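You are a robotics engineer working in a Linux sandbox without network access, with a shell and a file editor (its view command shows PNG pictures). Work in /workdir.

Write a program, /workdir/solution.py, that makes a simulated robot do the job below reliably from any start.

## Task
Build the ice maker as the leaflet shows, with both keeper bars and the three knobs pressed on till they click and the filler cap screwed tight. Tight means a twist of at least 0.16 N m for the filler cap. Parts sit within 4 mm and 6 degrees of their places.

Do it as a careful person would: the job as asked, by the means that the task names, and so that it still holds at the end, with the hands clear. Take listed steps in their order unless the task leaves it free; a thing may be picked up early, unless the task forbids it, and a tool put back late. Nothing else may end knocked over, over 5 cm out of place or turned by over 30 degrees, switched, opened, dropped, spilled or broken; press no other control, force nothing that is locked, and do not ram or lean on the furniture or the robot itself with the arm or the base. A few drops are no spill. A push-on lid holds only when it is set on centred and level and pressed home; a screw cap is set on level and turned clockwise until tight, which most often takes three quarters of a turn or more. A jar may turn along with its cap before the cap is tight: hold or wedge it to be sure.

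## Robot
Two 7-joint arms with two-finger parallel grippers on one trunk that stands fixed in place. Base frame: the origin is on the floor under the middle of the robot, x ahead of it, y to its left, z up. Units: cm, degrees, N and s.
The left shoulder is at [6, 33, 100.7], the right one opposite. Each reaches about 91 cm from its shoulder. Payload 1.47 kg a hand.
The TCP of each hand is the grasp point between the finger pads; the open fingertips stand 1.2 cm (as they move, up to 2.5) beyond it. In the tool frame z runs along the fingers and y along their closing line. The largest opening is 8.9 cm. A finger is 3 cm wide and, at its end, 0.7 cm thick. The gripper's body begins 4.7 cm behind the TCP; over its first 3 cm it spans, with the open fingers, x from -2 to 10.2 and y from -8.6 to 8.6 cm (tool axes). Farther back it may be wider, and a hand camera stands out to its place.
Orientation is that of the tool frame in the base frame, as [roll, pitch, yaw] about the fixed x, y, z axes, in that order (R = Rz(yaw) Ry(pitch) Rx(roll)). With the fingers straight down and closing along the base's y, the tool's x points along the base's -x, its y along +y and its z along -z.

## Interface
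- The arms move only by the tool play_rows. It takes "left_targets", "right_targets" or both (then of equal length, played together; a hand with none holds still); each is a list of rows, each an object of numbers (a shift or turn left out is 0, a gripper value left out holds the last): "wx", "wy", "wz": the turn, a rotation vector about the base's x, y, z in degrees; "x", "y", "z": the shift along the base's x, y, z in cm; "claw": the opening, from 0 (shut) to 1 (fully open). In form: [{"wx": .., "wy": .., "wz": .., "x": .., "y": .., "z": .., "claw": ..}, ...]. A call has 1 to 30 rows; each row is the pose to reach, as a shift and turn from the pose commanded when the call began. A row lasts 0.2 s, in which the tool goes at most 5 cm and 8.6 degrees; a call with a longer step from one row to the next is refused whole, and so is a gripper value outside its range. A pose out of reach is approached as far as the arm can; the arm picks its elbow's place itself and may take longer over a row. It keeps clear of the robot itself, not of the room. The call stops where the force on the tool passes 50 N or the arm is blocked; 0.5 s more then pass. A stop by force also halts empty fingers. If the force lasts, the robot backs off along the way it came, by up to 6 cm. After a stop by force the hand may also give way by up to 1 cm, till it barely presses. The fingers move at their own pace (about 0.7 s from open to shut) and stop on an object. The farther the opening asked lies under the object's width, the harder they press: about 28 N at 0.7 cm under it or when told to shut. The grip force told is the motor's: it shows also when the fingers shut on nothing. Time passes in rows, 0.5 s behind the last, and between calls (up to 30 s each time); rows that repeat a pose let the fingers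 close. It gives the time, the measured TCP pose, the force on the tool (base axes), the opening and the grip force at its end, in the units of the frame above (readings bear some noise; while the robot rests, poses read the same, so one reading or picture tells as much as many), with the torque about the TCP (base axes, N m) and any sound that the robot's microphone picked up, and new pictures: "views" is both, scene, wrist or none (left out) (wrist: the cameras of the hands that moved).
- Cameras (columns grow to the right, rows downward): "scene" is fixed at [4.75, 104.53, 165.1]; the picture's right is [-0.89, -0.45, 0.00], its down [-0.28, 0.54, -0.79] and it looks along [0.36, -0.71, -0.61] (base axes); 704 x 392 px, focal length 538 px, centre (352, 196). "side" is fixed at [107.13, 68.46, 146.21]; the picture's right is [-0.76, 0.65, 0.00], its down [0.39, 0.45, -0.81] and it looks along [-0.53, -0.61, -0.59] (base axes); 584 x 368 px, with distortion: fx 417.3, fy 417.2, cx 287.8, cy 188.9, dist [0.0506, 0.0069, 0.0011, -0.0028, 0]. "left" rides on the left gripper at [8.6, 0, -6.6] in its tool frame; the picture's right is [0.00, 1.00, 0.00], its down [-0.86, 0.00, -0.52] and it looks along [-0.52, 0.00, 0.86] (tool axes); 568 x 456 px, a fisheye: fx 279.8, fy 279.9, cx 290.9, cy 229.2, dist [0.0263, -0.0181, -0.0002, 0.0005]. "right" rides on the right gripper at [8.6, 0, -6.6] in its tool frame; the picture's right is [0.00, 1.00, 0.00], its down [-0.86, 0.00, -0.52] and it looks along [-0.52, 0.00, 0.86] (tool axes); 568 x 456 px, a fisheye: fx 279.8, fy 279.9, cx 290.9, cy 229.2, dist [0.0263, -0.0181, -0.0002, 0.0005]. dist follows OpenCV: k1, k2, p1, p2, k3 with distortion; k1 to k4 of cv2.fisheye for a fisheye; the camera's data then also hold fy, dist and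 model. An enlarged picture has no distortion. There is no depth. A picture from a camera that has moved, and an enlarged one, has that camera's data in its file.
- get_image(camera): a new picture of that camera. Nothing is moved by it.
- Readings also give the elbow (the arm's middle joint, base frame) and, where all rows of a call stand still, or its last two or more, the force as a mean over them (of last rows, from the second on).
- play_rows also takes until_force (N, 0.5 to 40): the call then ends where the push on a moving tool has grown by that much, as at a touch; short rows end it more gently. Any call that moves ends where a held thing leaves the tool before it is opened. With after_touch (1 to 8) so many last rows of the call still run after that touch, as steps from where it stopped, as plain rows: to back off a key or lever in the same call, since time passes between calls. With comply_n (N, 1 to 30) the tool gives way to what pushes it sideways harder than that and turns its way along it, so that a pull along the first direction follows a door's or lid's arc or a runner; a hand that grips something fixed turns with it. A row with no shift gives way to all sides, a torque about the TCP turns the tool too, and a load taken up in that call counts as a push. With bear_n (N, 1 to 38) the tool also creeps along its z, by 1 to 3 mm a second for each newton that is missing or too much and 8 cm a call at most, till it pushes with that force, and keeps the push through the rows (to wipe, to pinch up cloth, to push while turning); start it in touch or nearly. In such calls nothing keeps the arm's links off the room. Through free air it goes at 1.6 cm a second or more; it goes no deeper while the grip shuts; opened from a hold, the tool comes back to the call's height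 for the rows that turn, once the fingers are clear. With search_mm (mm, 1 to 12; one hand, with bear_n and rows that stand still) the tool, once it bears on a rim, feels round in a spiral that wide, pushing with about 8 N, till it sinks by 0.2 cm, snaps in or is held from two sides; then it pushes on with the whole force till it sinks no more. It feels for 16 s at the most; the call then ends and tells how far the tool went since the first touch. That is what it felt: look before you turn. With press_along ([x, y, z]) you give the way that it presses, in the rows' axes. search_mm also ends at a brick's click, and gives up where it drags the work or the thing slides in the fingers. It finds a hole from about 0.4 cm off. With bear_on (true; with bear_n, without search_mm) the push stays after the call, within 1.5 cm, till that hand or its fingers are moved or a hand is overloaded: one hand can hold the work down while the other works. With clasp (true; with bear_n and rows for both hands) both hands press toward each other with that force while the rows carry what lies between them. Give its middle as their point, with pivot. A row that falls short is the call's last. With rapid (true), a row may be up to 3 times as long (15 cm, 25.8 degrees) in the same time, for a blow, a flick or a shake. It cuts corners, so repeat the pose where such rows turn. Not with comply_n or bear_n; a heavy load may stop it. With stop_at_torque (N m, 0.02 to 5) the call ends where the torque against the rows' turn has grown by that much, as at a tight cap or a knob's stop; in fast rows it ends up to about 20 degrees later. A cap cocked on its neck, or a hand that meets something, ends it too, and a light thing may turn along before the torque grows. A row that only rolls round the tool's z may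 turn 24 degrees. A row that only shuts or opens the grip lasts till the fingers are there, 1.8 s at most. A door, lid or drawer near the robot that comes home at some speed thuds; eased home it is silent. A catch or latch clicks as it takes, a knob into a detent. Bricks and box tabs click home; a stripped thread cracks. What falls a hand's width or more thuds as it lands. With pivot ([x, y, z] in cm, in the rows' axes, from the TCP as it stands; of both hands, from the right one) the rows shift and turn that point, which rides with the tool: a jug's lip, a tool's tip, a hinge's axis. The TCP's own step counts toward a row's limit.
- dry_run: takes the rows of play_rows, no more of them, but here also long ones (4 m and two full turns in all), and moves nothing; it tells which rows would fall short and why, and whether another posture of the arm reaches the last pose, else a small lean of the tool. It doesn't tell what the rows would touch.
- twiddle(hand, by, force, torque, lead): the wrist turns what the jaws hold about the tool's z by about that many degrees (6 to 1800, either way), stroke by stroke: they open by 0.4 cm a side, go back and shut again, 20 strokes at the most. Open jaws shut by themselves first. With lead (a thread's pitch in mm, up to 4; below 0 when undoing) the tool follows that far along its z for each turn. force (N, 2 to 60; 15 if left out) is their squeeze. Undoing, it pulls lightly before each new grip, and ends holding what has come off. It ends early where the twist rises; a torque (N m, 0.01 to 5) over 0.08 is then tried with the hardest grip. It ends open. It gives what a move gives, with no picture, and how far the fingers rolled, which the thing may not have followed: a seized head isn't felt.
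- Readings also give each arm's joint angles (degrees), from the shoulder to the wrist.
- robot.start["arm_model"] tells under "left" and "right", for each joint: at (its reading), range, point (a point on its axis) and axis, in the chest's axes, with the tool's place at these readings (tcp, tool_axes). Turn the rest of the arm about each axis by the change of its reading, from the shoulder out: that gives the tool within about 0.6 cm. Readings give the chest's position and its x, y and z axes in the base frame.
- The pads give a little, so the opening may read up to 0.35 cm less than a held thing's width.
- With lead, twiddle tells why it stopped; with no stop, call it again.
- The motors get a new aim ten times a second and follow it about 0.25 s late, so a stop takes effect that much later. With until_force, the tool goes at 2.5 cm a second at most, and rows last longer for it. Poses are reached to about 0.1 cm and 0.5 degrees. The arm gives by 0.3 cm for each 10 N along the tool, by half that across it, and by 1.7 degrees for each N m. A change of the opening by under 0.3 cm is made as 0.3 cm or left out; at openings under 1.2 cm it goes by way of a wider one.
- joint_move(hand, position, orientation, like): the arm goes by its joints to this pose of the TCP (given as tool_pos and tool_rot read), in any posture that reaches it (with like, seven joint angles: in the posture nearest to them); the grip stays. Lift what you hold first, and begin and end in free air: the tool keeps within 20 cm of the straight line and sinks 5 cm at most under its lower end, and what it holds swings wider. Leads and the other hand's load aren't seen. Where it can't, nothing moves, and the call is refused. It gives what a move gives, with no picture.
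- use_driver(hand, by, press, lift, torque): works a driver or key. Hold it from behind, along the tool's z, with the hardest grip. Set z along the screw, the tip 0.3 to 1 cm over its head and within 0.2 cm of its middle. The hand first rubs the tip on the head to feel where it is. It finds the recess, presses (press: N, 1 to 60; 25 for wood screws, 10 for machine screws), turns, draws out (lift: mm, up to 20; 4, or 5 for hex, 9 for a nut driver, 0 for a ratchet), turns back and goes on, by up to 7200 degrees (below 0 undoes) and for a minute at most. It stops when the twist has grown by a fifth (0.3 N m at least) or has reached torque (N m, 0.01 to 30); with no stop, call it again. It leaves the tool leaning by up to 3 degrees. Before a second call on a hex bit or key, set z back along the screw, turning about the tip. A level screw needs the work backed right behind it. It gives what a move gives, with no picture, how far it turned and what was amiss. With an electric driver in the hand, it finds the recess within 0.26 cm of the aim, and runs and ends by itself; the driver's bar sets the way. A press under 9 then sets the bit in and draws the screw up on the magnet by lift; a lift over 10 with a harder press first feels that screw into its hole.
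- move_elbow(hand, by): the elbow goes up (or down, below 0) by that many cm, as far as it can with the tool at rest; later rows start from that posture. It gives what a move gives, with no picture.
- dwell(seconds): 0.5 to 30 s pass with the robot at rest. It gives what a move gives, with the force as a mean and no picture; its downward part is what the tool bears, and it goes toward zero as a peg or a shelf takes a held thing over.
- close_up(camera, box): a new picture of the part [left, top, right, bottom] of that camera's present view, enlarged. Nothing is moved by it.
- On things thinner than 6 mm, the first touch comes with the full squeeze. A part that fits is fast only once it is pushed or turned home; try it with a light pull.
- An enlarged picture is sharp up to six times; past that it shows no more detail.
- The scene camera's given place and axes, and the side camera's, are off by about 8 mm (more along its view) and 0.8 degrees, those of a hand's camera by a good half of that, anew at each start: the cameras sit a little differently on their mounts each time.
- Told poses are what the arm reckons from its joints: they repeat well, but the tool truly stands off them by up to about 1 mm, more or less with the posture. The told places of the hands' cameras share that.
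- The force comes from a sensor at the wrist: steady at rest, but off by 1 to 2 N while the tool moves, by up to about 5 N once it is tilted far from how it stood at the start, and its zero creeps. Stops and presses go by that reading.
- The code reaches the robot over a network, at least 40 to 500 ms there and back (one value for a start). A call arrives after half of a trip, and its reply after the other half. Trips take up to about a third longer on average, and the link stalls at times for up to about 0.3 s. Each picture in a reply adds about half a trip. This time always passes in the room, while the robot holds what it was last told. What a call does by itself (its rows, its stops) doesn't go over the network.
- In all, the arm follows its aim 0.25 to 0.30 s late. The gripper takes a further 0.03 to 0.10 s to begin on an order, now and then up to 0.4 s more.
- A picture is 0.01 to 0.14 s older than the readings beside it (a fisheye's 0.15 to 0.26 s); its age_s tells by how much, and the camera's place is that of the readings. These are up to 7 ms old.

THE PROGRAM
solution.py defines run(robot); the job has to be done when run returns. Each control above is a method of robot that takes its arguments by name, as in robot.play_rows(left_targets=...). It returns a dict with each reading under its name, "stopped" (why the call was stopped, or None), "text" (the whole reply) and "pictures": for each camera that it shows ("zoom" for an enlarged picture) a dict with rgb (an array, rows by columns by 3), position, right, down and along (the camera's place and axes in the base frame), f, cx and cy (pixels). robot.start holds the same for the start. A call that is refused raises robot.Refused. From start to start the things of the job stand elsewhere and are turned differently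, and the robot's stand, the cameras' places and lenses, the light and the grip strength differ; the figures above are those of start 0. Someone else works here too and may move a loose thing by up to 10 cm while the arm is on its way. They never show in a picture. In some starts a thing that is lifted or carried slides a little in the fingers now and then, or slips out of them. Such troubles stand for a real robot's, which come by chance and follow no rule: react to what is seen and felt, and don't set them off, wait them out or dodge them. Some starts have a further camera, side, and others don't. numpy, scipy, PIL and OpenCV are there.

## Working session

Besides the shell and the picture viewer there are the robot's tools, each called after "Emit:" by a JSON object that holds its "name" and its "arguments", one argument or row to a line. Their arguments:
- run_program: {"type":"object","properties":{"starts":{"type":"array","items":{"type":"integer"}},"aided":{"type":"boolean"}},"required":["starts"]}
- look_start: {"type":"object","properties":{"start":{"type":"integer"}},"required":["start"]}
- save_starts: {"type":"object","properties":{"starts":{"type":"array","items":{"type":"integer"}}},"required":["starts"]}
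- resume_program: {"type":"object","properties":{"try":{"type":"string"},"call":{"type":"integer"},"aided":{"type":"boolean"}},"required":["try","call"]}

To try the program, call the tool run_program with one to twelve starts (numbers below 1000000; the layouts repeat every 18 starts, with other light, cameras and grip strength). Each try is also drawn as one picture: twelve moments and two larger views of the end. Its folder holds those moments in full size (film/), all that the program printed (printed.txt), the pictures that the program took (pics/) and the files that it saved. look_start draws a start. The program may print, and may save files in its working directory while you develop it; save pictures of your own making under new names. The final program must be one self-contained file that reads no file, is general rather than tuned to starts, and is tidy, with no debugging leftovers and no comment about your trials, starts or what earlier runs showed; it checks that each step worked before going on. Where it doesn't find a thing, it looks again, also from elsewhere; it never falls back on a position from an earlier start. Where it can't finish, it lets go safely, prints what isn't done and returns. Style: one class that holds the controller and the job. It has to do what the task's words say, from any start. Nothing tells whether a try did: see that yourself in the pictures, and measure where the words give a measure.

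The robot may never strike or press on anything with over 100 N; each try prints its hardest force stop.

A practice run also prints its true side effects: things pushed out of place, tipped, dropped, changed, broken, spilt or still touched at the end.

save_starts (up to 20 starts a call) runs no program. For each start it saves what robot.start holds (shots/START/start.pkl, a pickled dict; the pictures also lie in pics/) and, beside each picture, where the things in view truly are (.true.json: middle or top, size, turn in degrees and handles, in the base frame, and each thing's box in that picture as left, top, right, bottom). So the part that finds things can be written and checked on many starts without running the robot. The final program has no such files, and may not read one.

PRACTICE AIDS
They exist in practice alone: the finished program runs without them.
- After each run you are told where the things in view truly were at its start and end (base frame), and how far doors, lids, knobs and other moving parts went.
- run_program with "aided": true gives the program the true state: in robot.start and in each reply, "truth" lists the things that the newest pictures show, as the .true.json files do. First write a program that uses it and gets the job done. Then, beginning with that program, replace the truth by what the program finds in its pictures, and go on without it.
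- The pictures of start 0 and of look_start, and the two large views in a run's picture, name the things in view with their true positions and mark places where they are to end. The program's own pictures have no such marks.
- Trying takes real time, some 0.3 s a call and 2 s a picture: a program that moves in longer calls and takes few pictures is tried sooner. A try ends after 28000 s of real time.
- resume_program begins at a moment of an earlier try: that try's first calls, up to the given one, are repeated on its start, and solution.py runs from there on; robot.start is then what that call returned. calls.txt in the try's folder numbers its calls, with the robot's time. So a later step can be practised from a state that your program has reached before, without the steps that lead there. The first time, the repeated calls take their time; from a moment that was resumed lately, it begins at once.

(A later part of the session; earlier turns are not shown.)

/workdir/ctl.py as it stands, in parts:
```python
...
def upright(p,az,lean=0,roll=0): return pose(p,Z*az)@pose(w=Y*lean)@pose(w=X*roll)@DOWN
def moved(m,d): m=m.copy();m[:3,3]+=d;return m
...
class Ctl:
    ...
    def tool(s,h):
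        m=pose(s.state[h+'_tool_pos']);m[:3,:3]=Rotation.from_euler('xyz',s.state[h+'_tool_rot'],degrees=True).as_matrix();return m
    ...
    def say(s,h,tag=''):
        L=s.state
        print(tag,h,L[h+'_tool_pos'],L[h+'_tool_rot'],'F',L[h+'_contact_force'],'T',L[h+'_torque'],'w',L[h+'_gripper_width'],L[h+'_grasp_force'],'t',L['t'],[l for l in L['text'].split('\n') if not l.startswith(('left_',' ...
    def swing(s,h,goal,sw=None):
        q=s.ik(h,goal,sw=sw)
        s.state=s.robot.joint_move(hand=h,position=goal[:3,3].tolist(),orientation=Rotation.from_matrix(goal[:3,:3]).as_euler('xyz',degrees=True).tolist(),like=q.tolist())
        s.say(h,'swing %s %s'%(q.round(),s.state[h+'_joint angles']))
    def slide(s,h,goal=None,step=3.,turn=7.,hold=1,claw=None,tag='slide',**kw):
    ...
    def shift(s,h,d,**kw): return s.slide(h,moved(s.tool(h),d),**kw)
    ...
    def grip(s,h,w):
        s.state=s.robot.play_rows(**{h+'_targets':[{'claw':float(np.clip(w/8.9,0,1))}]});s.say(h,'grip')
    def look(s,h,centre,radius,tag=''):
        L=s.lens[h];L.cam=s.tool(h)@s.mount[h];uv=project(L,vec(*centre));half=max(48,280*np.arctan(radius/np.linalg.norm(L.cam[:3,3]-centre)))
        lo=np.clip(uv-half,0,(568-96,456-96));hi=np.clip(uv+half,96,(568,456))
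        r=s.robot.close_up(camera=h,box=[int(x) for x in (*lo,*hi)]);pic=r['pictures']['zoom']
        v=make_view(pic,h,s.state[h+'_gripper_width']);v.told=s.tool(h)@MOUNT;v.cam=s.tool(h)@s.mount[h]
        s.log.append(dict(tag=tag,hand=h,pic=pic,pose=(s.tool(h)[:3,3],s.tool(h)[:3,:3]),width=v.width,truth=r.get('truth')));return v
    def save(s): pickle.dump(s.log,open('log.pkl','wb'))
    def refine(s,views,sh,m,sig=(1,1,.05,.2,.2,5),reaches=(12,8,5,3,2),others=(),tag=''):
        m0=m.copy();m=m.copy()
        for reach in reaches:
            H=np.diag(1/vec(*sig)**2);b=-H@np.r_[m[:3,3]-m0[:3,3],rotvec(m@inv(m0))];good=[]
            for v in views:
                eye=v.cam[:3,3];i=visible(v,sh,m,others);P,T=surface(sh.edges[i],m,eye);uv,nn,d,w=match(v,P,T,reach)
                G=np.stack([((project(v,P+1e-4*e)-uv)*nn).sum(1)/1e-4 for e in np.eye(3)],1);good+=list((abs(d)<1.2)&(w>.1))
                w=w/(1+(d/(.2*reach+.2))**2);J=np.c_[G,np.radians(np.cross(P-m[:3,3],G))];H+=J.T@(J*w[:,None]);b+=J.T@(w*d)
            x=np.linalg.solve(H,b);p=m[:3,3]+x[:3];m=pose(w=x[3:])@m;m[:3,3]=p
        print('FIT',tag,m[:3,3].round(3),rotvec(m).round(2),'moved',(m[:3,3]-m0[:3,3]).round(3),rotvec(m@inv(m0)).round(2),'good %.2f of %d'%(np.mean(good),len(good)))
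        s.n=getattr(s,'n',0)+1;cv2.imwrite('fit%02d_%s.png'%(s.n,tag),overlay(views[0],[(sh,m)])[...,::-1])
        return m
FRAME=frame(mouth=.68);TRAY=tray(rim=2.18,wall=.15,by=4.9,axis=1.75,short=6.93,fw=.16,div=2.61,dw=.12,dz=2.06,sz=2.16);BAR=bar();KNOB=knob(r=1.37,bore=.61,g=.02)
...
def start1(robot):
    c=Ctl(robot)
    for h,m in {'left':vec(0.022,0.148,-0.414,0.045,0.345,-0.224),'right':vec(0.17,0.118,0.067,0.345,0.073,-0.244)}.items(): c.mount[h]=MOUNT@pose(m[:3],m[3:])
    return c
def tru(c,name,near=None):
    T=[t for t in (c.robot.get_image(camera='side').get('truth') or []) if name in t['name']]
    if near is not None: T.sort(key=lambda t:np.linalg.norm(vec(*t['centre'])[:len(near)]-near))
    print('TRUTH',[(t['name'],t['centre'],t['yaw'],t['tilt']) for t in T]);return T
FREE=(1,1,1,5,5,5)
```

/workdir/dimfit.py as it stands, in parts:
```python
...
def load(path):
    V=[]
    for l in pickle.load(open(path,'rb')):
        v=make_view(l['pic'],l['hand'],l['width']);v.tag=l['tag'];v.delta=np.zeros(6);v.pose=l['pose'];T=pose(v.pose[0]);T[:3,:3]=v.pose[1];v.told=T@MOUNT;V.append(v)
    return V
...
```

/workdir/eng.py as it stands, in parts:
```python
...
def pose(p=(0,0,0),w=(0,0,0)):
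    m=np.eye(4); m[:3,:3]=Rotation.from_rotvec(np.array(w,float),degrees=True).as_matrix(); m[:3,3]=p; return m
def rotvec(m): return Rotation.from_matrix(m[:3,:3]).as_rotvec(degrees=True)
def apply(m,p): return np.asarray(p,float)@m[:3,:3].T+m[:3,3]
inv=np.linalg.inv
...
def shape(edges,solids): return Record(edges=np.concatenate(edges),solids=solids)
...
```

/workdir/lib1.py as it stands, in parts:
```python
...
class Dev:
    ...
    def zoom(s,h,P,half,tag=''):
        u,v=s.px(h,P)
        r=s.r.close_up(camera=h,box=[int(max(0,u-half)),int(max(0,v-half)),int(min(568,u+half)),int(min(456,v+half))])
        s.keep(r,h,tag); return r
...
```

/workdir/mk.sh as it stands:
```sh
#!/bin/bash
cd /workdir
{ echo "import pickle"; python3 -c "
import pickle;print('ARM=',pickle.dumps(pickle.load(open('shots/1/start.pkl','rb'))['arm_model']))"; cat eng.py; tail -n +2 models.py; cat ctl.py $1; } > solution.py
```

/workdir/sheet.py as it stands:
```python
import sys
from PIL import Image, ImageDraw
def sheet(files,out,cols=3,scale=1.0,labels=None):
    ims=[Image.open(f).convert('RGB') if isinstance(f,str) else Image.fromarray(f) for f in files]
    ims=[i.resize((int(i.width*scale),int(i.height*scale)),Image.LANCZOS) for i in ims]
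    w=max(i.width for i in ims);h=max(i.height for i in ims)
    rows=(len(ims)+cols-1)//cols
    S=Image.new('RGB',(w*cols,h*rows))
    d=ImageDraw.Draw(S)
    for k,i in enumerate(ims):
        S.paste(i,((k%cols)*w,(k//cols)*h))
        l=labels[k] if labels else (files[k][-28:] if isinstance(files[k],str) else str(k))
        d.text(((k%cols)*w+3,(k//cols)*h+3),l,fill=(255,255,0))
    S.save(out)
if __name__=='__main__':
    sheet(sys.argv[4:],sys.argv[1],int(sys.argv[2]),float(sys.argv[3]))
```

```bash
cd /workdir && sed -n 4,34p runs/009_start1/printed.txt | cut -c1-215;  python3 sheet.py v/a.png 4 0.75 runs/009_start1/fit0[1-8]*.png
```

```text
FIT bar [ 46.626 -18.02   74.806] [ -0.35   0.25 -89.95] moved [ 0.026 -0.02   0.006] [-0.06  0.38  0.05] good 1.00 of 277
slide right [46.59, -18.04, 79.63] [179.8, -0.1, -89.9] F [-0.4, 0.2, -0.2] T [-0.05, -0.06, -0.01] w 3.0 0.0 t 205.8 
slide right [46.72, -18.03, 77.5] [179.6, 0.1, -90.2] F [-0.3, 0.4, -0.3] T [-0.07, -0.04, -0.01] w 3.0 0.0 t 207.7 
grip right [46.72, -18.02, 77.51] [179.6, 0.2, -90.2] F [-0.5, 0.4, 0.1] T [-0.03, -0.06, -0.01] w 1.4 27.5 t 209.1 
slide right [46.64, -18.01, 93.56] [179.4, 0.1, -90.2] F [-0.5, 0.3, -0.6] T [-0.05, -0.07, -0.01] w 1.4 27.6 t 211.2 
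swing [-103.  -43.  139.   69.   27.   77.   38.] [-101.2, -44.8, 134.4, 68.5, 30.9, 78.7, 36.3] right [46.1, 17.35, 93.96] [179.9, 0.1, -0.1] F [-0.2, 0.1, -0.4] T [-0.01, -0.04, -0.01] w 1.4 28.2 t 213.3 
slide right [45.99, 17.29, 89.06] [-180.0, -0.2, 0.3] F [-0.1, 0.4, -0.5] T [-0.06, -0.01, -0.01] w 1.4 28.0 t 214.6 
FIT heldbar [46.016 17.3   86.319] [-0.01 -0.53  0.23] moved [0.016 0.01  0.009] [-0.01 -0.33 -0.07] good 0.99 of 94
held [ 0.01654051 -0.00960323  2.74133549] [ 1.79991479e+02  1.17297999e-01 -5.24033536e-01]
FIT frame [46.097 11.093 73.973] [-0.11  0.02  0.37] moved [ 0.047  0.073 -0.027] [-0.11  0.02  0.37] good 0.78 of 432
slide right [46.11, 17.37, 87.13] [-179.8, 0.5, 0.3] F [-0.5, 0.6, -0.6] T [-0.09, -0.06, -0.01] w 1.4 27.9 t 216.1 
settle right [46.04, 17.51, 87.15] [179.8, 0.2, 0.3] F [-0.1, 0.4, -0.5] T [-0.05, -0.01, -0.01] w 1.4 27.5 t 217.3 
settle right [46.07, 17.36, 87.11] [179.8, 0.2, 0.3] F [-0.5, 0.5, -0.5] T [-0.07, -0.07, -0.01] w 1.4 27.6 t 218.4 
settle right [46.05, 17.37, 87.11] [-179.9, 0.7, 0.6] F [-0.4, 0.3, -0.6] T [-0.05, -0.05, 0.0] w 1.4 28.1 t 219.5 
slide right [46.09, 17.47, 86.05] [179.6, 0.3, 0.6] F [-0.4, 0.3, 0.4] T [-0.07, -0.12, -0.01] w 1.4 28.2 t 222.0 ["stopped in row 9 (right hand): the force on the tool changed by as much as was asked; the commanded
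bar rel [0.03263384 6.34847797 9.34832175]
bear10 right [46.15, 17.52, 86.02] [179.7, 0.2, 0.6] F [-1.7, -1.4, 8.4] T [-0.17, -0.01, -0.05] w 1.4 27.5 t 224.5 
bar rel [0.09772825 6.4029563  9.31844827]
bear20 right [46.2, 17.55, 86.0] [179.8, 0.2, 0.5] F [-5.2, -4.8, 19.8] T [-0.28, 0.13, -0.06] w 1.4 27.9 t 227.0 
bar rel [0.1479069  6.43744765 9.29853033]
bear30 right [46.32, 17.69, 85.91] [-179.7, 0.0, 0.6] F [-5.3, -4.3, 29.3] T [-0.24, 0.19, -0.06] w 1.4 28.3 t 229.6 ['heard: snap']
bar rel [0.27830377 6.60082777 9.20904546]
grip right [46.31, 17.67, 85.9] [-179.7, 0.0, 0.6] F [-0.2, 0.6, -0.3] T [-0.09, -0.04, -0.01] w 3.0 0.1 t 231.9 
slide right [46.12, 17.44, 89.58] [179.7, 0.1, 0.6] F [-0.2, 0.4, -0.1] T [-0.08, -0.02, -0.02] w 3.0 0.0 t 233.2 
FIT bar [46.889 17.727 84.203] [ 7.14 -4.67  0.16] moved [0.829 0.316 1.043] [ 7.27 -4.67 -0.2 ] good 0.53 of 270
bar rel [ 0.83030332  6.60851333 10.24364221] [ 7.23596402 -4.71395474 -0.21082218]
slide right [46.05, 17.43, 95.67] [179.6, 0.1, 0.6] F [-0.1, 0.3, -0.3] T [-0.04, -0.02, -0.02] w 3.0 0.1 t 234.9 
swing [-47. -28.  64. 135.  28.  61.  89.] [-45.3, -26.5, 62.6, 135.3, 27.2, 60.6, 90.5] right [42.38, -18.04, 92.46] [179.9, 0.0, -90.0] F [-0.2, 0.5, -0.4] T [-0.08, -0.01, 0.0] w 3.0 0.2 t 237.3 
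grip right [42.41, -18.0, 92.5] [179.9, 0.0, -89.9] F [-0.1, 0.4, -0.3] T [-0.05, -0.01, -0.01] w 3.0 0.0 t 238.2 
slide right [42.39, -18.0, 84.57] [179.8, 0.0, -89.9] F [-0.2, 0.3, -0.1] T [-0.04, -0.04, -0.01] w 3.0 0.0 t 239.7 
FIT bar [ 42.445 -17.987  74.808] [ -0.35   0.24 -89.96] moved [0.045 0.013 0.008] [-0.07  0.37  0.04] good 1.00 of 277
```

View /workdir/v/a.png

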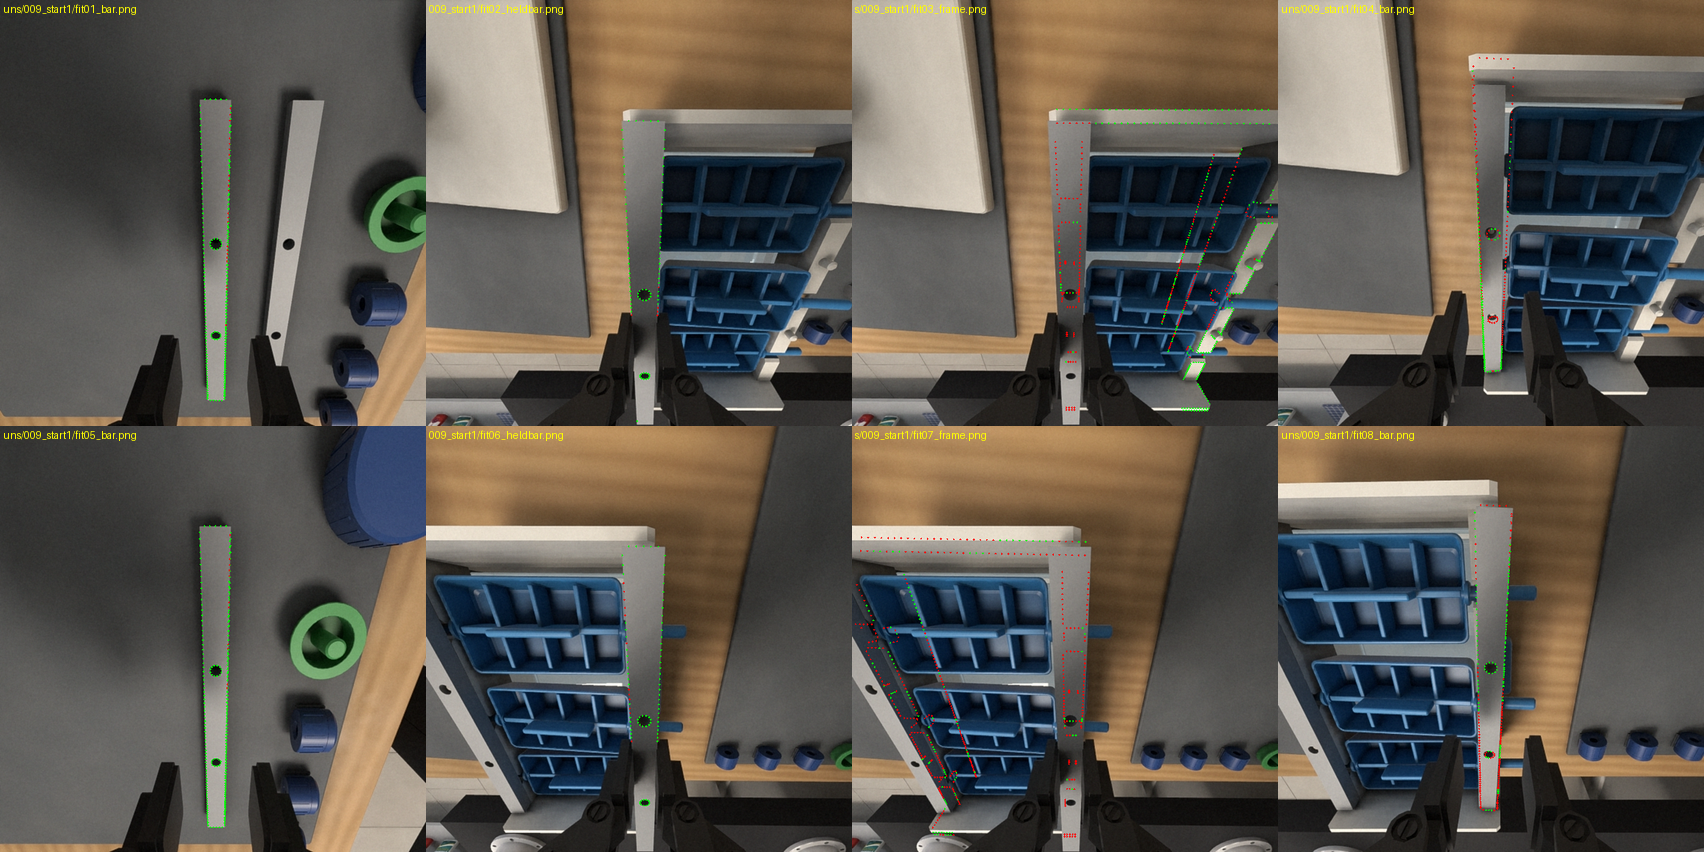

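```bash
cd /workdir && cat > tl.py <<'E'
import pickle,sys
L=pickle.load(open(sys.argv[1]+'/log.pkl','rb'))
for l in L:
    print(l['pose'][0].round(1),[(t['name'][-6:],t.get('centre'),t.get('yaw'),t.get('tilt')) for t in (l['truth'] or []) if any(k in t['name'] for k in sys.argv[2:])])
E
python3 tl.py runs/009_start1 frame tray; ls runs/009_start1/pics | grep png; python3 sheet.py v/a.png 2 1.2 runs/009_start1/pics/*zoom.png >/dev/null; python3 - <<'E'
import cv2,glob
f=sorted(glob.glob('/workdir/runs/009_start1/pics/*zoom.png'))
import numpy as np
cv2.imwrite('/workdir/v/a.png',np.hstack([cv2.imread(f[i]) for i in (2,4,5)]))
E
```

```text
[ 46.6 -18.   84.5] [(' frame', [46.1, 11.1, 80.0], 0.0, 0), ('e tray', [52.7, 10.1, 82.3], 0.0, 90), ('e tray', [46.1, 9.8, 83.0], 0.0, 85), ('e tray', [39.5, 9.9, 82.3], 0.0, 90)]
[46.  17.3 89.1] [(' frame', [46.1, 11.1, 80.0], 0.0, 0), ('e tray', [52.7, 10.1, 82.3], 0.0, 90), ('e tray', [46.1, 9.8, 83.0], 0.0, 85), ('e tray', [39.5, 9.9, 82.3], 0.0, 90)]
[46.1 17.4 89.6] [(' frame', [46.3, 11.4, 80.0], 0.0, 0), ('e tray', [52.9, 10.4, 82.3], 0.0, 90), ('e tray', [46.3, 10.0, 83.0], 0.0, 85), ('e tray', [39.7, 10.2, 82.3], 0.0, 90)]
[ 42.4 -18.   84.6] [(' frame', [46.3, 11.4, 80.0], 0.0, 0), ('e tray', [52.9, 10.4, 82.3], 0.0, 90), ('e tray', [46.3, 10.0, 83.0], 0.0, 85), ('e tray', [39.7, 10.2, 82.3], 0.0, 90)]
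[46.1  4.8 89.1] [(' frame', [46.3, 11.4, 80.0], 0.0, 0), ('e tray', [52.9, 10.4, 82.3], 0.0, 90), ('e tray', [46.3, 10.0, 83.0], 0.0, 85), ('e tray', [39.7, 10.2, 82.3], 0.0, 90)]
[46.   4.7 90.9] [(' frame', [46.3, 11.4, 80.0], 0.0, 0), ('e tray', [52.9, 10.4, 82.3], 0.0, 90), ('e tray', [46.4, 10.1, 83.0], 0.0, 85), ('e tray', [39.7, 10.2, 82.3], 0.0, 90)]
151_side.png
155_zoom.png
163_zoom.png
176_zoom.png
181_zoom.png
189_zoom.png
201_zoom.png
203_side.png
204_side.png
```

View /workdir/v/a.png

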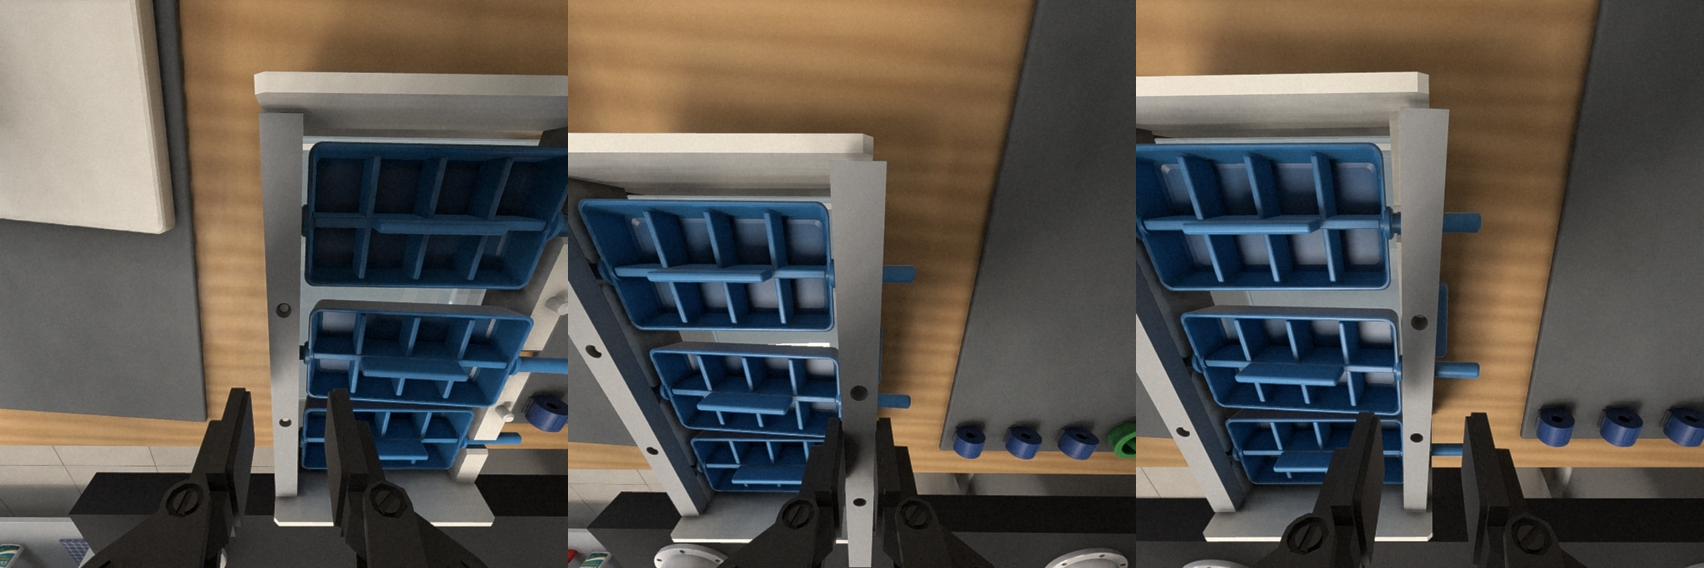

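```bash
cd /workdir
python3 - <<'E'
s=open('/workdir/ctl.py').read()
s=s.replace("others=(),tag=''):\n        m0","others=(),tag='',quiet=False):\n        m0")
s=s.replace("        print('FIT'","        if quiet: return np.mean(good),m\n        print('FIT'")
s+='''
def multi(c,v,sh,m,tag,others=(),r=.35,sig=(1,1,.05,.2,.2,5)):
    best=max((c.refine([v],sh,moved(m,(a,b,0)),sig=sig,others=others,quiet=True) for a in (-r,0,r) for b in (-r,0,r)),key=lambda x:x[0])[1]
    return c.refine([v],sh,best,sig=sig,reaches=(3,2),others=others,tag=tag)
def merge(items):
    E=[];S=[]
    for sh,m in items:
        e=sh.edges.copy();e[:,:3]=apply(m,e[:,:3]);e[:,3:6]=e[:,3:6]@m[:3,:3].T;E.append(e)
        for s in sh.solids: n=s[:,:3]@m[:3,:3].T;S.append(np.c_[n,s[:,3]+n@m[:3,3]])
    return shape(E,S)
'''
open('/workdir/ctl.py','w').write(s)
E
cat > e8.py <<'E'
def run(robot):
    c=start1(robot);h='right'
    F=pose((46.1,11.1,74),Z*0)
    A=[(FRAME,np.eye(4))]+[(TRAY,pose((x,0,6.5))) for x in (-6.6,0,6.6)]
    # reseat the middle tray
    G=upright((0,0,4.8),270);S=pose((0,0,6.5))
    c.slide(h,moved(F@S@G,Z*7));v=c.look(h,apply(F,(0,0,9)),12);F=multi(c,v,merge(A),F,'asm')
    T=c.refine([v],TRAY,F@S@pose((0,-.1,.6),X*-5),sig=FREE,others=[(FRAME,F)],tag='tray');print('rel',(inv(F)@T)[:3,3],rotvec(inv(F)@T))
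    c.slide(h,moved(F@S@G,Z*.65),step=1,until_force=6);c.grip(h,0)
    c.slide(h,hold=3,bear_n=8,search_mm=3,tag='search');c.grip(h,2.5);c.shift(h,Z*6)
    v=c.look(h,apply(F,(0,0,9)),12);F=multi(c,v,merge(A),F,'asm');tru(c,'tray');c.shift(h,Z*8)
    for k,(x,y) in enumerate(((46.6,6.3),(42.4,-6.3))):
        B=pose((x+.03,-18,74.8),Z*-90);G=upright((0,0,2.75),180)
        c.swing(h,moved(B@G,Z*20));c.grip(h,3)
        c.slide(h,moved(B@G,Z*2));c.slide(h,B@G,step=.5,until_force=6);c.grip(h,0);held=inv(c.tool(h))@B;held[1,3]=0;c.shift(h,Z*13)
        S=pose((0,y,9.2),Z*0)
        c.slide(h,F@pose((0,-y*.4,3.4))@S@inv(held))
        v=c.look(h,apply(F,(4,y*.8,11)),10);B=c.refine([v],BAR,c.tool(h)@held,sig=(.3,.03,.3,.2,3,.2),tag='heldbar');held=inv(c.tool(h))@B
        F=multi(c,v,merge(A),F,'asm',others=[(BAR,B)])
        c.slide(h,moved(F@S@inv(held),Z*3.2));c.slide(h,moved(F@S@inv(held),Z*-.3),step=.3,until_force=4)
        print('bar rel',(inv(F)@c.tool(h)@held)[:3,3])
        c.slide(h,hold=12,bear_n=35,tag='bear');print('bar rel',(inv(F)@c.tool(h)@held)[:3,3])
        c.grip(h,2.4);c.shift(h,Z*7);A.append((BAR,S))
        v=c.look(h,apply(F,(3,y,10)),12);F=multi(c,v,merge(A),F,'asm');B=c.refine([v],BAR,F@S,sig=(.3,.3,.5,3,3,3),reaches=(5,3,2),others=[(FRAME,F)],tag='bar');print('bar rel',(inv(F)@B)[:3,3],rotvec(inv(F)@B))
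        c.shift(h,Z*6)
    tru(c,'bar');tru(c,'frame');print('F',F.round(4).tolist());print('MARK')
    for k,(y,x) in enumerate(((-6.2,6.6),(-11.8,0),(-17.4,-6.6))):
        K=pose((36.2,y,76.15),Z*-90);G=upright((0,-.4,1.55),270)
        c.swing(h,moved(K@G,Z*20));c.grip(h,4.2);c.slide(h,moved(K@G,Z*5))
        v=c.look(h,K[:3,3],4);K=c.refine([v],KNOB,K,sig=(1,1,.3,2,2,5),tag='knob')
        c.slide(h,K@G,step=.5,until_force=6);c.grip(h,0);held=inv(c.tool(h))@K;c.shift(h,Z*7)
        S=pose((x,-9.15-1.1,8.25))
        c.slide(h,F@pose((0,-2.5,0))@S@inv(held))
        v=c.look(h,apply(c.tool(h)@held,(0,0,0)),3);K=c.refine([v],KNOB,c.tool(h)@held,sig=(.05,.3,.3,3,.3,.3),tag='heldknob');held=inv(c.tool(h))@K;print('held',held[:3,3],rotvec(held))
        v=c.look(h,apply(F,(x,-6,9)),7);F=multi(c,v,merge(A),F,'asm',others=[(KNOB,K)],r=.5)
        P=lambda d:F@upright((x,7+d,9.2),270,0)@pose(w=Y*-20)
        P=lambda d:F@upright((x*.9,8.2+d,9.0),270,-20)
        if k==0: c.swing('left',moved(P(3),Z*14));c.grip('left',4)
        c.slide('left',P(1.5));c.slide('left',P(-.5),step=.2,until_force=1.5,tag='backstop');robot.get_image(camera='side')
        v=c.look(h,apply(F,(x,-6,9)),7);F=multi(c,v,merge(A),F,'asm',others=[(KNOB,K)],r=.5)
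        c.slide(h,F@pose((0,-.4,0))@S@inv(held));c.slide(h,F@pose((0,2.5,0))@S@inv(held),step=.2,until_force=5);print('knob rel',(inv(F)@c.tool(h)@held)[:3,3])
        for n in (12,20,28,35):
            r=c.slide(h,hold=8,bear_n=n,press_along=F[:3,1].tolist(),tag='bear%d'%n);print('knob rel',(inv(F)@c.tool(h)@held)[:3,3]);c.say('left')
            if 'heard' in r['text']: break
        c.grip(h,4.2);c.slide('left',P(2));c.shift(h,(0,-1,7))
        v=c.look(h,apply(F,(x,-7,9)),7);F=multi(c,v,merge(A),F,'asm',r=.5);K=c.refine([v],KNOB,F@S@pose((0,1.6,0)),sig=(.1,.5,.1,1,1,1),others=[(merge(A),F)],tag='knob');print('knob rel',(inv(F)@K)[:3,3])
        c.shift(h,Z*8)
    tru(c,'knob');tru(c,'frame');print('F',F.round(4).tolist())
    c.save()
E
./mk.sh e8.py
```

```text
(no output)
```

Emit:
{"name": "resume_program", "arguments": {
  "try": "008_start1",
  "call": 122,
  "aided": true
}}

```text
start 1: the program ran to its end; ended at 408 s after 116 calls; force stops 0; side effects: none; picture: runs/010_start1/film.png
truly, at the start (base frame, cm): ice maker frame middle [51.2, 10.7, 80.0], turned -25.0 degrees; ice drawer middle [41.3, 43.6, 77.0], turned 98.0 degrees; ice tray middle [58.1, -9.2, 76.5], turned -90.0 degrees; ice tray middle [58.1, -18.0, 76.5], turned -90.0 degrees; ice tray middle [58.2, -26.8, 76.5], turned -90.0 degrees; ice maker cover middle [59.6, 35.6, 76.8], turned -95.0 degrees; water strainer middle [36.5, -23.0, 76.3], turned -90.0 degrees; keeper bar middle [46.6, -18.0, 75.4], turned -90.0 degrees; keeper bar middle [42.4, -18.0, 75.4], turned -90.0 degrees; twist knob middle [36.2, -6.2, 76.2], turned -90.0 degrees; twist knob middle [36.2, -11.8, 76.2], turned -90.0 degrees; twist knob middle [36.2, -17.4, 76.2], turned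 -90.0 degrees; filler cap middle [35.0, -29.8, 76.3], turned -170.0 degrees; ice maker parts board middle [50.0, -18.0, 74.5], turned -90.0 degrees; ice maker leaflet middle [83.5, 14.9, 87.3], turned -95.0 degrees; ice maker top board middle [50.7, 36.4, 74.4], turned -95.0 degrees
truly, at the end (base frame, cm): ice maker frame middle [46.6, 10.4, 80.0], turned 0.0 degrees; ice drawer middle [46.4, 9.6, 76.7], turned -1.0 degrees; ice tray middle [53.1, 9.2, 82.3], turned 0.0 degrees; ice tray middle [46.5, 9.1, 82.3], turned 0.0 degrees; ice tray middle [39.9, 9.4, 82.3], turned 0.0 degrees; ice maker cover middle [59.6, 35.6, 76.8], turned -95.0 degrees; water strainer middle [36.5, -23.0, 76.3], turned -90.0 degrees; keeper bar middle [46.6, 16.7, 83.8], turned 0.0 degrees; keeper bar middle [46.5, 4.1, 83.8], turned 0.0 degrees; twist knob middle [53.1, 1.6, 82.4], turned 0.0 degrees; twist knob middle [46.5, 1.6, 82.4], turned 0.0 degrees; twist knob middle [39.9, 1.8, 82.4], turned 0.0 degrees; filler cap middle [35.0, -29.8, 76.3], turned -170.0 degrees; ice maker top board middle [50.7, 36.4, 74.4], turned -95.0 degrees; ice maker parts board middle [50.0, -18.0, 74.5], turned -90.0 degrees; ice maker leaflet middle [83.5, 14.9, 87.3], turned -95.0 degrees
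ong as the tool got"]
FIT asm [46.728 10.864 74.093] [ 0.61  0.12 -0.23] moved [-0.01   0.023 -0.012] [0.16 0.12 0.  ] good 0.64 of 676
slide right [40.12, -0.31, 83.76] [-179.8, -0.9, 90.0] F [-0.2, 0.2, 0.0] T [-0.03, -0.04, -0.01] w 2.68 28.4 t 390.8 
slide right [40.03, 0.85, 83.86] [-179.8, -0.9, 90.0] F [-0.5, 0.2, -0.4] T [-0.06, -0.09, -0.02] w 2.68 27.7 t 393.3 ["stopped in row 9 (right hand): the force on the tool changed by as much as was asked; the commanded pose now lies on the row's line, as far along as the tool got"]
knob rel [-6.68330798 -9.49926223  8.31551257]
bear12 right [40.31, 1.26, 83.87] [-179.7, -0.5, 89.7] F [-2.5, -12.5, 6.8] T [-0.07, -0.04, 0.01] w 2.68 28.3 t 395.9 
knob rel [-6.40529899 -9.09880529  8.31870397]
 left [40.95, 20.82, 83.26] [179.8, 19.4, 89.8] F [-0.2, 9.1, 0.6] T [0.17, -0.1, -0.01] w 3.96 0.0 t 395.9 
bear20 right [40.37, 1.56, 83.91] [-179.6, -0.1, 89.4] F [-2.4, -19.8, 10.0] T [-0.15, -0.07, 0.02] w 2.68 27.9 t 398.4 
knob rel [-6.34702357 -8.80890917  8.35269801]
 left [41.0, 21.06, 83.26] [179.9, 19.2, 89.9] F [0.1, 15.0, 1.0] T [0.26, -0.07, -0.09] w 3.96 0.6 t 398.4 
bear28 right [40.43, 3.26, 83.88] [-179.7, 0.5, 89.4] F [-3.6, -25.0, 12.3] T [-0.41, -0.08, 0.22] w 2.68 27.5 t 400.9 ['heard: snap']
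knob rel [-6.2911504  -7.12536785  8.30038969]
 left [41.08, 21.33, 83.26] [179.9, 19.0, 89.9] F [0.4, 21.3, 1.5] T [0.37, -0.06, -0.18] w 4.0 0.6 t 400.9 ['heard: snap']
grip right [40.53, 3.46, 83.66] [-179.9, 0.1, 89.4] F [1.7, -18.3, 4.0] T [-0.21, -0.08, 0.1] w 4.2 0.1 t 402.2 
slide left [40.98, 21.16, 83.28] [179.9, 19.1, 89.8] F [0.3, 20.9, 3.8] T [0.28, -0.02, -0.24] w 4.04 1.5 t 403.4 
slide right [40.1, 3.55, 90.8] [179.9, -0.9, 89.9] F [-0.3, 0.6, -0.5] T [-0.09, -0.04, -0.02] w 4.2 0.0 t 404.9 
FIT asm [46.662 10.863 74.291] [ 0.35  0.19 -0.28] moved [-0.009 -0.029  0.009] [-0.13  0.1  -0.12] good 0.49 of 541
FIT knob [39.965  2.349 82.595] [ 0.52  0.19 -0.37] moved [-0.082  0.153  0.084] [ 0.17 -0.   -0.09] good 0.94 of 47
knob rel [-6.68296295 -8.49668879  8.33309574]
slide right [40.11, 3.5, 98.82] [179.9, -0.8, 89.9] F [-0.6, 0.5, -0.7] T [-0.09, -0.1, -0.02] w 4.2 0.1 t 407.3 
TRUTH [('twist knob', [53.1, 1.6, 82.4], 0.0, 90), ('twist knob', [46.5, 1.6, 82.4], 0.0, 90), ('twist knob', [39.9, 1.8, 82.4], 0.0, 90)]
TRUTH [('ice maker frame', [46.6, 10.4, 80.0], 0.0, 0)]
F [[1.0, 0.0049, 0.0033, 46.6622], [-0.0049, 1.0, -0.0061, 10.8634], [-0.0034, 0.0061, 1.0, 74.291], [0.0, 0.0, 0.0, 1.0]]
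```

```bash
cd /workdir && grep -vE "^(slide|swing|grip) " runs/010_start1/printed.txt | head -62 | sed -e 's/the force on the tool changed.*//' | cut -c1-185; grep -E "stopped" runs/010_start1/printed.txt | sed -e 's/the force on the tool changed.*//' | cut -c1-170 | head -12; python3 tl.py runs/010_start1 frame | tail -12
```

```text
FIT asm [46.084 11.131 74.029] [0.03 0.32 0.32] moved [-0.003 -0.    -0.001] [-0.    0.06 -0.01] good 0.81 of 1795
FIT tray [46.102 10.954 81.122] [-6.07  0.33 -0.  ] moved [-0.022 -0.073 -0.006] [-1.1   0.   -0.33] good 0.77 of 364
rel [-0.02277988 -0.172871    7.0936868 ] [-6.09807419  0.0226784  -0.33784096]
search right [46.56, 10.99, 85.32] [-179.7, -0.3, 90.0] F [-2.3, 1.9, 7.5] T [-0.19, 0.0, -0.21] w 0.4 25.4 t 223.0 ['the right tool went since the first touch: [0.32, -0.27, -0.55]']
FIT asm [46.489 10.961 73.984] [-0.07 -0.01 -0.21] moved [ 0.002 -0.001 -0.   ] [ 0.03 -0.03 -0.02] good 0.90 of 1731
TRUTH [('ice tray', [53.0, 9.9, 82.3], 0.0, 90), ('ice tray', [46.5, 9.7, 82.3], 0.0, 90), ('ice tray', [39.9, 9.9, 82.3], 0.0, 90)]
FIT heldbar [46.522 14.742 86.604] [ 0.2   0.1  -0.16] moved [0.037 0.002 0.004] [-0.   -0.   -0.26] good 1.00 of 101
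FIT asm [46.427 11.045 74.046] [ 0.49  0.39 -0.3 ] moved [-0.016  0.02   0.007] [ 0.15  0.1  -0.01] good 0.85 of 1139
bar rel [0.06994356 6.35669358 9.19424659]
bear right [46.8, 17.62, 86.02] [-178.8, -0.4, -0.4] F [-8.3, -6.6, 34.2] T [-0.29, 0.19, -0.06] w 1.4 27.7 t 254.8 ['heard: snap']
bar rel [0.32924496 6.71658036 9.0638529 ]
FIT asm [46.748 11.48  74.127] [ 0.8   0.25 -0.54] moved [0.002 0.011 0.005] [ 0.06 -0.02 -0.  ] good 0.87 of 1657
FIT bar [46.877 17.622 83.3  ] [-0.82  1.35 -0.52] moved [ 0.03  -0.027 -0.114] [-1.61  1.1   0.03] good 0.97 of 224
bar rel [0.03048083 6.27123473 9.08694851] [-1.62199246  1.08489487  0.00830164]
FIT heldbar [46.762  7.483 86.66 ] [ 0.9  -0.03 -0.66] moved [ 0.026  0.008 -0.01 ] [-0.01 -0.12 -0.26] good 0.98 of 101
FIT asm [46.71  11.273 74.085] [-0.21  0.44 -0.21] moved [-0.006 -0.029  0.007] [-0.21  0.03 -0.01] good 0.88 of 1172
bar rel [ 0.04357601 -6.25810933  9.31332987]
bear right [47.05, 5.36, 85.95] [-180.0, 0.1, -0.3] F [-7.1, -9.4, 35.6] T [-0.3, 0.13, 0.02] w 1.4 27.5 t 285.1 ['heard: snap']
bar rel [ 0.24814914 -5.93699827  9.07534317]
FIT asm [47.013 11.562 74.127] [-0.81  0.21 -0.21] moved [ 0.001 -0.006  0.003] [-0.04 -0.02 -0.  ] good 0.88 of 1963
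FIT bar [47.052  5.398 83.35 ] [-0.7   1.45 -0.22] moved [ 0.028  0.006 -0.065] [ 0.1   1.24 -0.02] good 0.96 of 227
bar rel [ 0.02798851 -6.29303377  9.13545683] [ 0.09959862  1.24453586 -0.003519  ]
TRUTH [('keeper bar', [47.1, 18.0, 83.8], 0.0, 0), ('keeper bar', [47.0, 5.4, 83.8], 0.0, 0)]
TRUTH [('ice maker frame', [47.1, 11.7, 80.0], 0.0, 0)]
F [[1.0, 0.0036, 0.0037, 47.0131], [-0.0037, 0.9999, 0.014, 11.5625], [-0.0036, -0.0141, 0.9999, 74.1271], [0.0, 0.0, 0.0, 1.0]]
MARK
FIT knob [36.288 -6.195 76.271] [ 7.000e-02 -7.000e-02 -8.992e+01] moved [0.088 0.005 0.121] [ 0.   -0.08  0.08] good 0.80 of 106
FIT heldknob [53.703 -1.013 82.511] [-0.95  0.   -0.02] moved [0.037 0.034 0.015] [-0.14  0.    0.01] good 0.92 of 52
held [ 0.38571103 -0.00250523  1.51467007] [1.27144964e+02 1.26960491e+02 5.88196248e-02]
FIT asm [47.041 11.68  74.057] [-0.39 -0.16 -0.23] moved [0.003 0.013 0.003] [ 0.06 -0.   -0.04] good 0.81 of 927
backstop left [52.98, 20.89, 82.97] [179.8, 20.4, 89.5] F [-0.5, 0.1, 0.1] T [-0.01, -0.07, 0.03] w 3.96 0.0 t 315.9 ["stopped in row 5 (left hand): 
FIT asm [47.004 11.653 74.059] [-0.24 -0.2  -0.4 ] moved [ 0.003 -0.002  0.001] [ 0.03 -0.02 -0.03] good 0.68 of 931
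knob rel [ 6.56673377 -8.68585141  8.33809478]
bear12 right [53.87, 3.21, 83.97] [179.9, 0.6, 89.1] F [-0.8, -11.8, 5.0] T [-0.15, -0.08, 0.04] w 2.68 28.1 t 324.4 
knob rel [ 6.95742307 -8.05901998  8.33537954]
 left [53.08, 21.49, 82.96] [179.8, 20.0, 90.1] F [-0.7, 8.8, 0.5] T [0.15, 0.02, 0.1] w 3.96 0.7 t 324.4 
bear20 right [54.05, 3.87, 84.0] [179.9, 0.9, 89.1] F [-1.5, -18.8, 7.3] T [-0.21, -0.11, 0.19] w 2.68 28.2 t 326.9 ['heard: snap']
knob rel [ 7.13282125 -7.40585027  8.36555421]
 left [53.17, 21.99, 82.96] [179.9, 19.7, 90.5] F [-0.9, 15.7, 1.0] T [0.25, 0.01, 0.11] w 3.96 0.3 t 326.9 ['heard: snap']
FIT asm [46.915 11.227 74.012] [-0.12 -0.24 -0.5 ] moved [-0.017  0.008  0.009] [-0.01  0.1  -0.1 ] good 0.71 of 615
FIT knob [53.348  2.441 82.395] [-0.34 -0.24 -0.43] moved [-0.057 -0.097  0.088] [-0.22  0.    0.07] good 0.86 of 56
knob rel [ 6.5445692  -8.74747402  8.33846221]
FIT knob [ 36.302 -11.789  76.289] [ 5.000e-02 -5.000e-02 -8.995e+01] moved [0.102 0.011 0.139] [ 0.   -0.06  0.05] good 0.79 of 106
FIT heldknob [46.778 -1.287 82.371] [ 0.72 -0.4  -0.82] moved [0.022 0.125 0.071] [ 0.45 -0.    0.03] good 0.73 of 52
held [0.52321388 0.00640103 1.45935809] [-126.88341489 -127.14642335    1.01161669]
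FIT asm [46.839 11.215 74.044] [-0.34  0.03 -0.55] moved [-0.02  -0.006  0.01 ] [-0.05  0.12 -0.  ] good 0.71 of 989
backstop left [46.97, 20.42, 82.94] [-179.9, 20.4, 89.5] F [-0.4, 0.0, 0.0] T [0.0, -0.05, 0.02] w 3.96 0.1 t 352.6 ["stopped in row 5 (left hand): 
FIT asm [46.826 10.736 74.103] [-0.05 -0.12 -0.51] moved [ 0.004 -0.002  0.003] [ 0.04 -0.06  0.04] good 0.66 of 1030
knob rel [ 0.05665654 -9.32573464  8.34310163]
bear12 right [46.99, 1.35, 83.94] [179.9, 1.1, 89.4] F [-1.0, -11.6, 6.0] T [-0.12, -0.09, 0.02] w 2.68 28.1 t 360.4 
knob rel [ 0.27539049 -8.89664655  8.35864455]
 left [47.04, 20.89, 82.95] [-179.9, 20.1, 89.9] F [-0.6, 8.0, 0.6] T [0.13, -0.04, 0.03] w 3.96 0.2 t 360.4 
bear20 right [47.02, 2.95, 84.04] [-179.9, 1.5, 89.6] F [-2.3, -15.8, 9.8] T [-0.1, -0.05, 0.18] w 2.68 27.5 t 362.9 ['heard: snap']
knob rel [ 0.28450448 -7.30678005  8.45664738]
 left [47.1, 21.09, 82.98] [-179.9, 20.0, 90.0] F [0.0, 11.2, 0.9] T [0.18, 0.01, -0.02] w 3.96 0.4 t 362.9 ['heard: snap']
FIT asm [46.752 11.204 74.256] [-0.27  0.03 -0.3 ] moved [ 0.002 -0.014  0.007] [-0.11 -0.03  0.03] good 0.70 of 642
FIT knob [46.621  2.632 82.632] [ 0.6   0.03 -0.59] moved [-0.09   0.039  0.085] [ 0.87 -0.01 -0.29] good 0.82 of 56
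knob rel [-0.09038588 -8.61188485  8.33521489]
FIT knob [ 36.335 -17.402  76.316] [  0.    -0.   -90.06] moved [ 0.135 -0.002  0.166] [-0.   -0.   -0.06] good 0.81 of 106
FIT heldknob [40.069 -1.469 82.652] [-0.63  0.1  -0.47] moved [-0.073 -0.026  0.01 ] [-0.03 -0.   -0.01] good 0.94 of 52
held [ 4.29525848e-01 -1.13248758e-03  1.54605047e+00] [127.04136985 127.18940825   0.36194175]
FIT asm [46.704 11.28  74.175] [ 0.41  0.05 -0.4 ] moved [-0.035  0.009 -0.031] [ 0.13  0.2  -0.09] good 0.71 of 631
slide right [46.56, 17.31, 86.15] [-179.8, 0.0, -0.3] F [-0.4, 0.2, 0.3] T [-0.06, -0.07, 0.0] w 1.4 28.3 t 251.5 ["stopped in row 13 (right hand): 
slide right [46.88, 5.05, 86.19] [179.8, 0.8, -0.3] F [-0.5, 0.3, 0.1] T [-0.04, -0.12, 0.01] w 1.4 27.7 t 281.8 ["stopped in row 12 (right hand): 
backstop left [52.98, 20.89, 82.97] [179.8, 20.4, 89.5] F [-0.5, 0.1, 0.1] T [-0.01, -0.07, 0.03] w 3.96 0.0 t 315.9 ["stopped in row 5 (left hand): 
slide right [53.48, 2.57, 83.97] [-180.0, 0.0, 89.5] F [1.1, 0.4, 0.7] T [-0.06, -0.04, -0.01] w 2.68 27.9 t 321.8 ["stopped in row 13 (right hand): 
backstop left [46.97, 20.42, 82.94] [-179.9, 20.4, 89.5] F [-0.4, 0.0, 0.0] T [0.0, -0.05, 0.02] w 3.96 0.1 t 352.6 ["stopped in row 5 (left hand): 
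slide right [46.77, 0.91, 83.92] [179.9, 0.6, 89.7] F [-0.1, 0.1, 0.9] T [-0.05, -0.05, 0.0] w 2.68 27.8 t 357.9 ["stopped in row 9 (right hand): 
backstop left [40.86, 20.4, 83.23] [-179.7, 20.0, 89.6] F [-0.4, 0.2, -0.1] T [-0.03, -0.05, 0.02] w 3.96 0.1 t 388.4 ["stopped in row 5 (left hand): 
slide right [40.03, 0.85, 83.86] [-179.8, -0.9, 90.0] F [-0.5, 0.2, -0.4] T [-0.06, -0.09, -0.02] w 2.68 27.7 t 393.3 ["stopped in row 9 (right hand): 
[53.7 -1.4 84. ] [(' frame', [47.1, 11.6, 80.0], -1.0, 0)]
[53.5  4.  90.9] [(' frame', [46.9, 11.2, 80.0], -1.0, 0)]
[ 35.8 -11.8  82.8] [(' frame', [46.9, 11.2, 80.0], -1.0, 0)]
[46.8 -1.8 83.8] [(' frame', [46.9, 11.2, 80.0], -1.0, 0)]
[46.8 -1.8 83.8] [(' frame', [46.9, 11.2, 80.0], -1.0, 0)]
[46.8 -1.8 83.8] [(' frame', [46.8, 10.9, 80.0], 0.0, 0)]
[46.8  2.7 90.8] [(' frame', [46.7, 11.1, 80.0], 0.0, 0)]
[ 35.8 -17.4  82.8] [(' frame', [46.7, 11.1, 80.0], 0.0, 0)]
[40.1 -1.9 84.2] [(' frame', [46.7, 11.1, 80.0], 0.0, 0)]
[40.1 -1.9 84.2] [(' frame', [46.7, 11.1, 80.0], 0.0, 0)]
[40.1 -1.9 84.2] [(' frame', [46.7, 10.9, 80.0], 0.0, 0)]
[40.1  3.6 90.8] [(' frame', [46.6, 10.4, 80.0], 0.0, 0)]
```

```bash
cd /workdir/runs/010_start1 && python3 ../../sheet.py ../../v/a.png 4 0.75 $(ls fit*knob.png | head -3) $(ls fit*asm.png | sed -n '7,9p') $(ls pics/*side.png | sed -n '4p;6p')
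```

```text
(no output)
```

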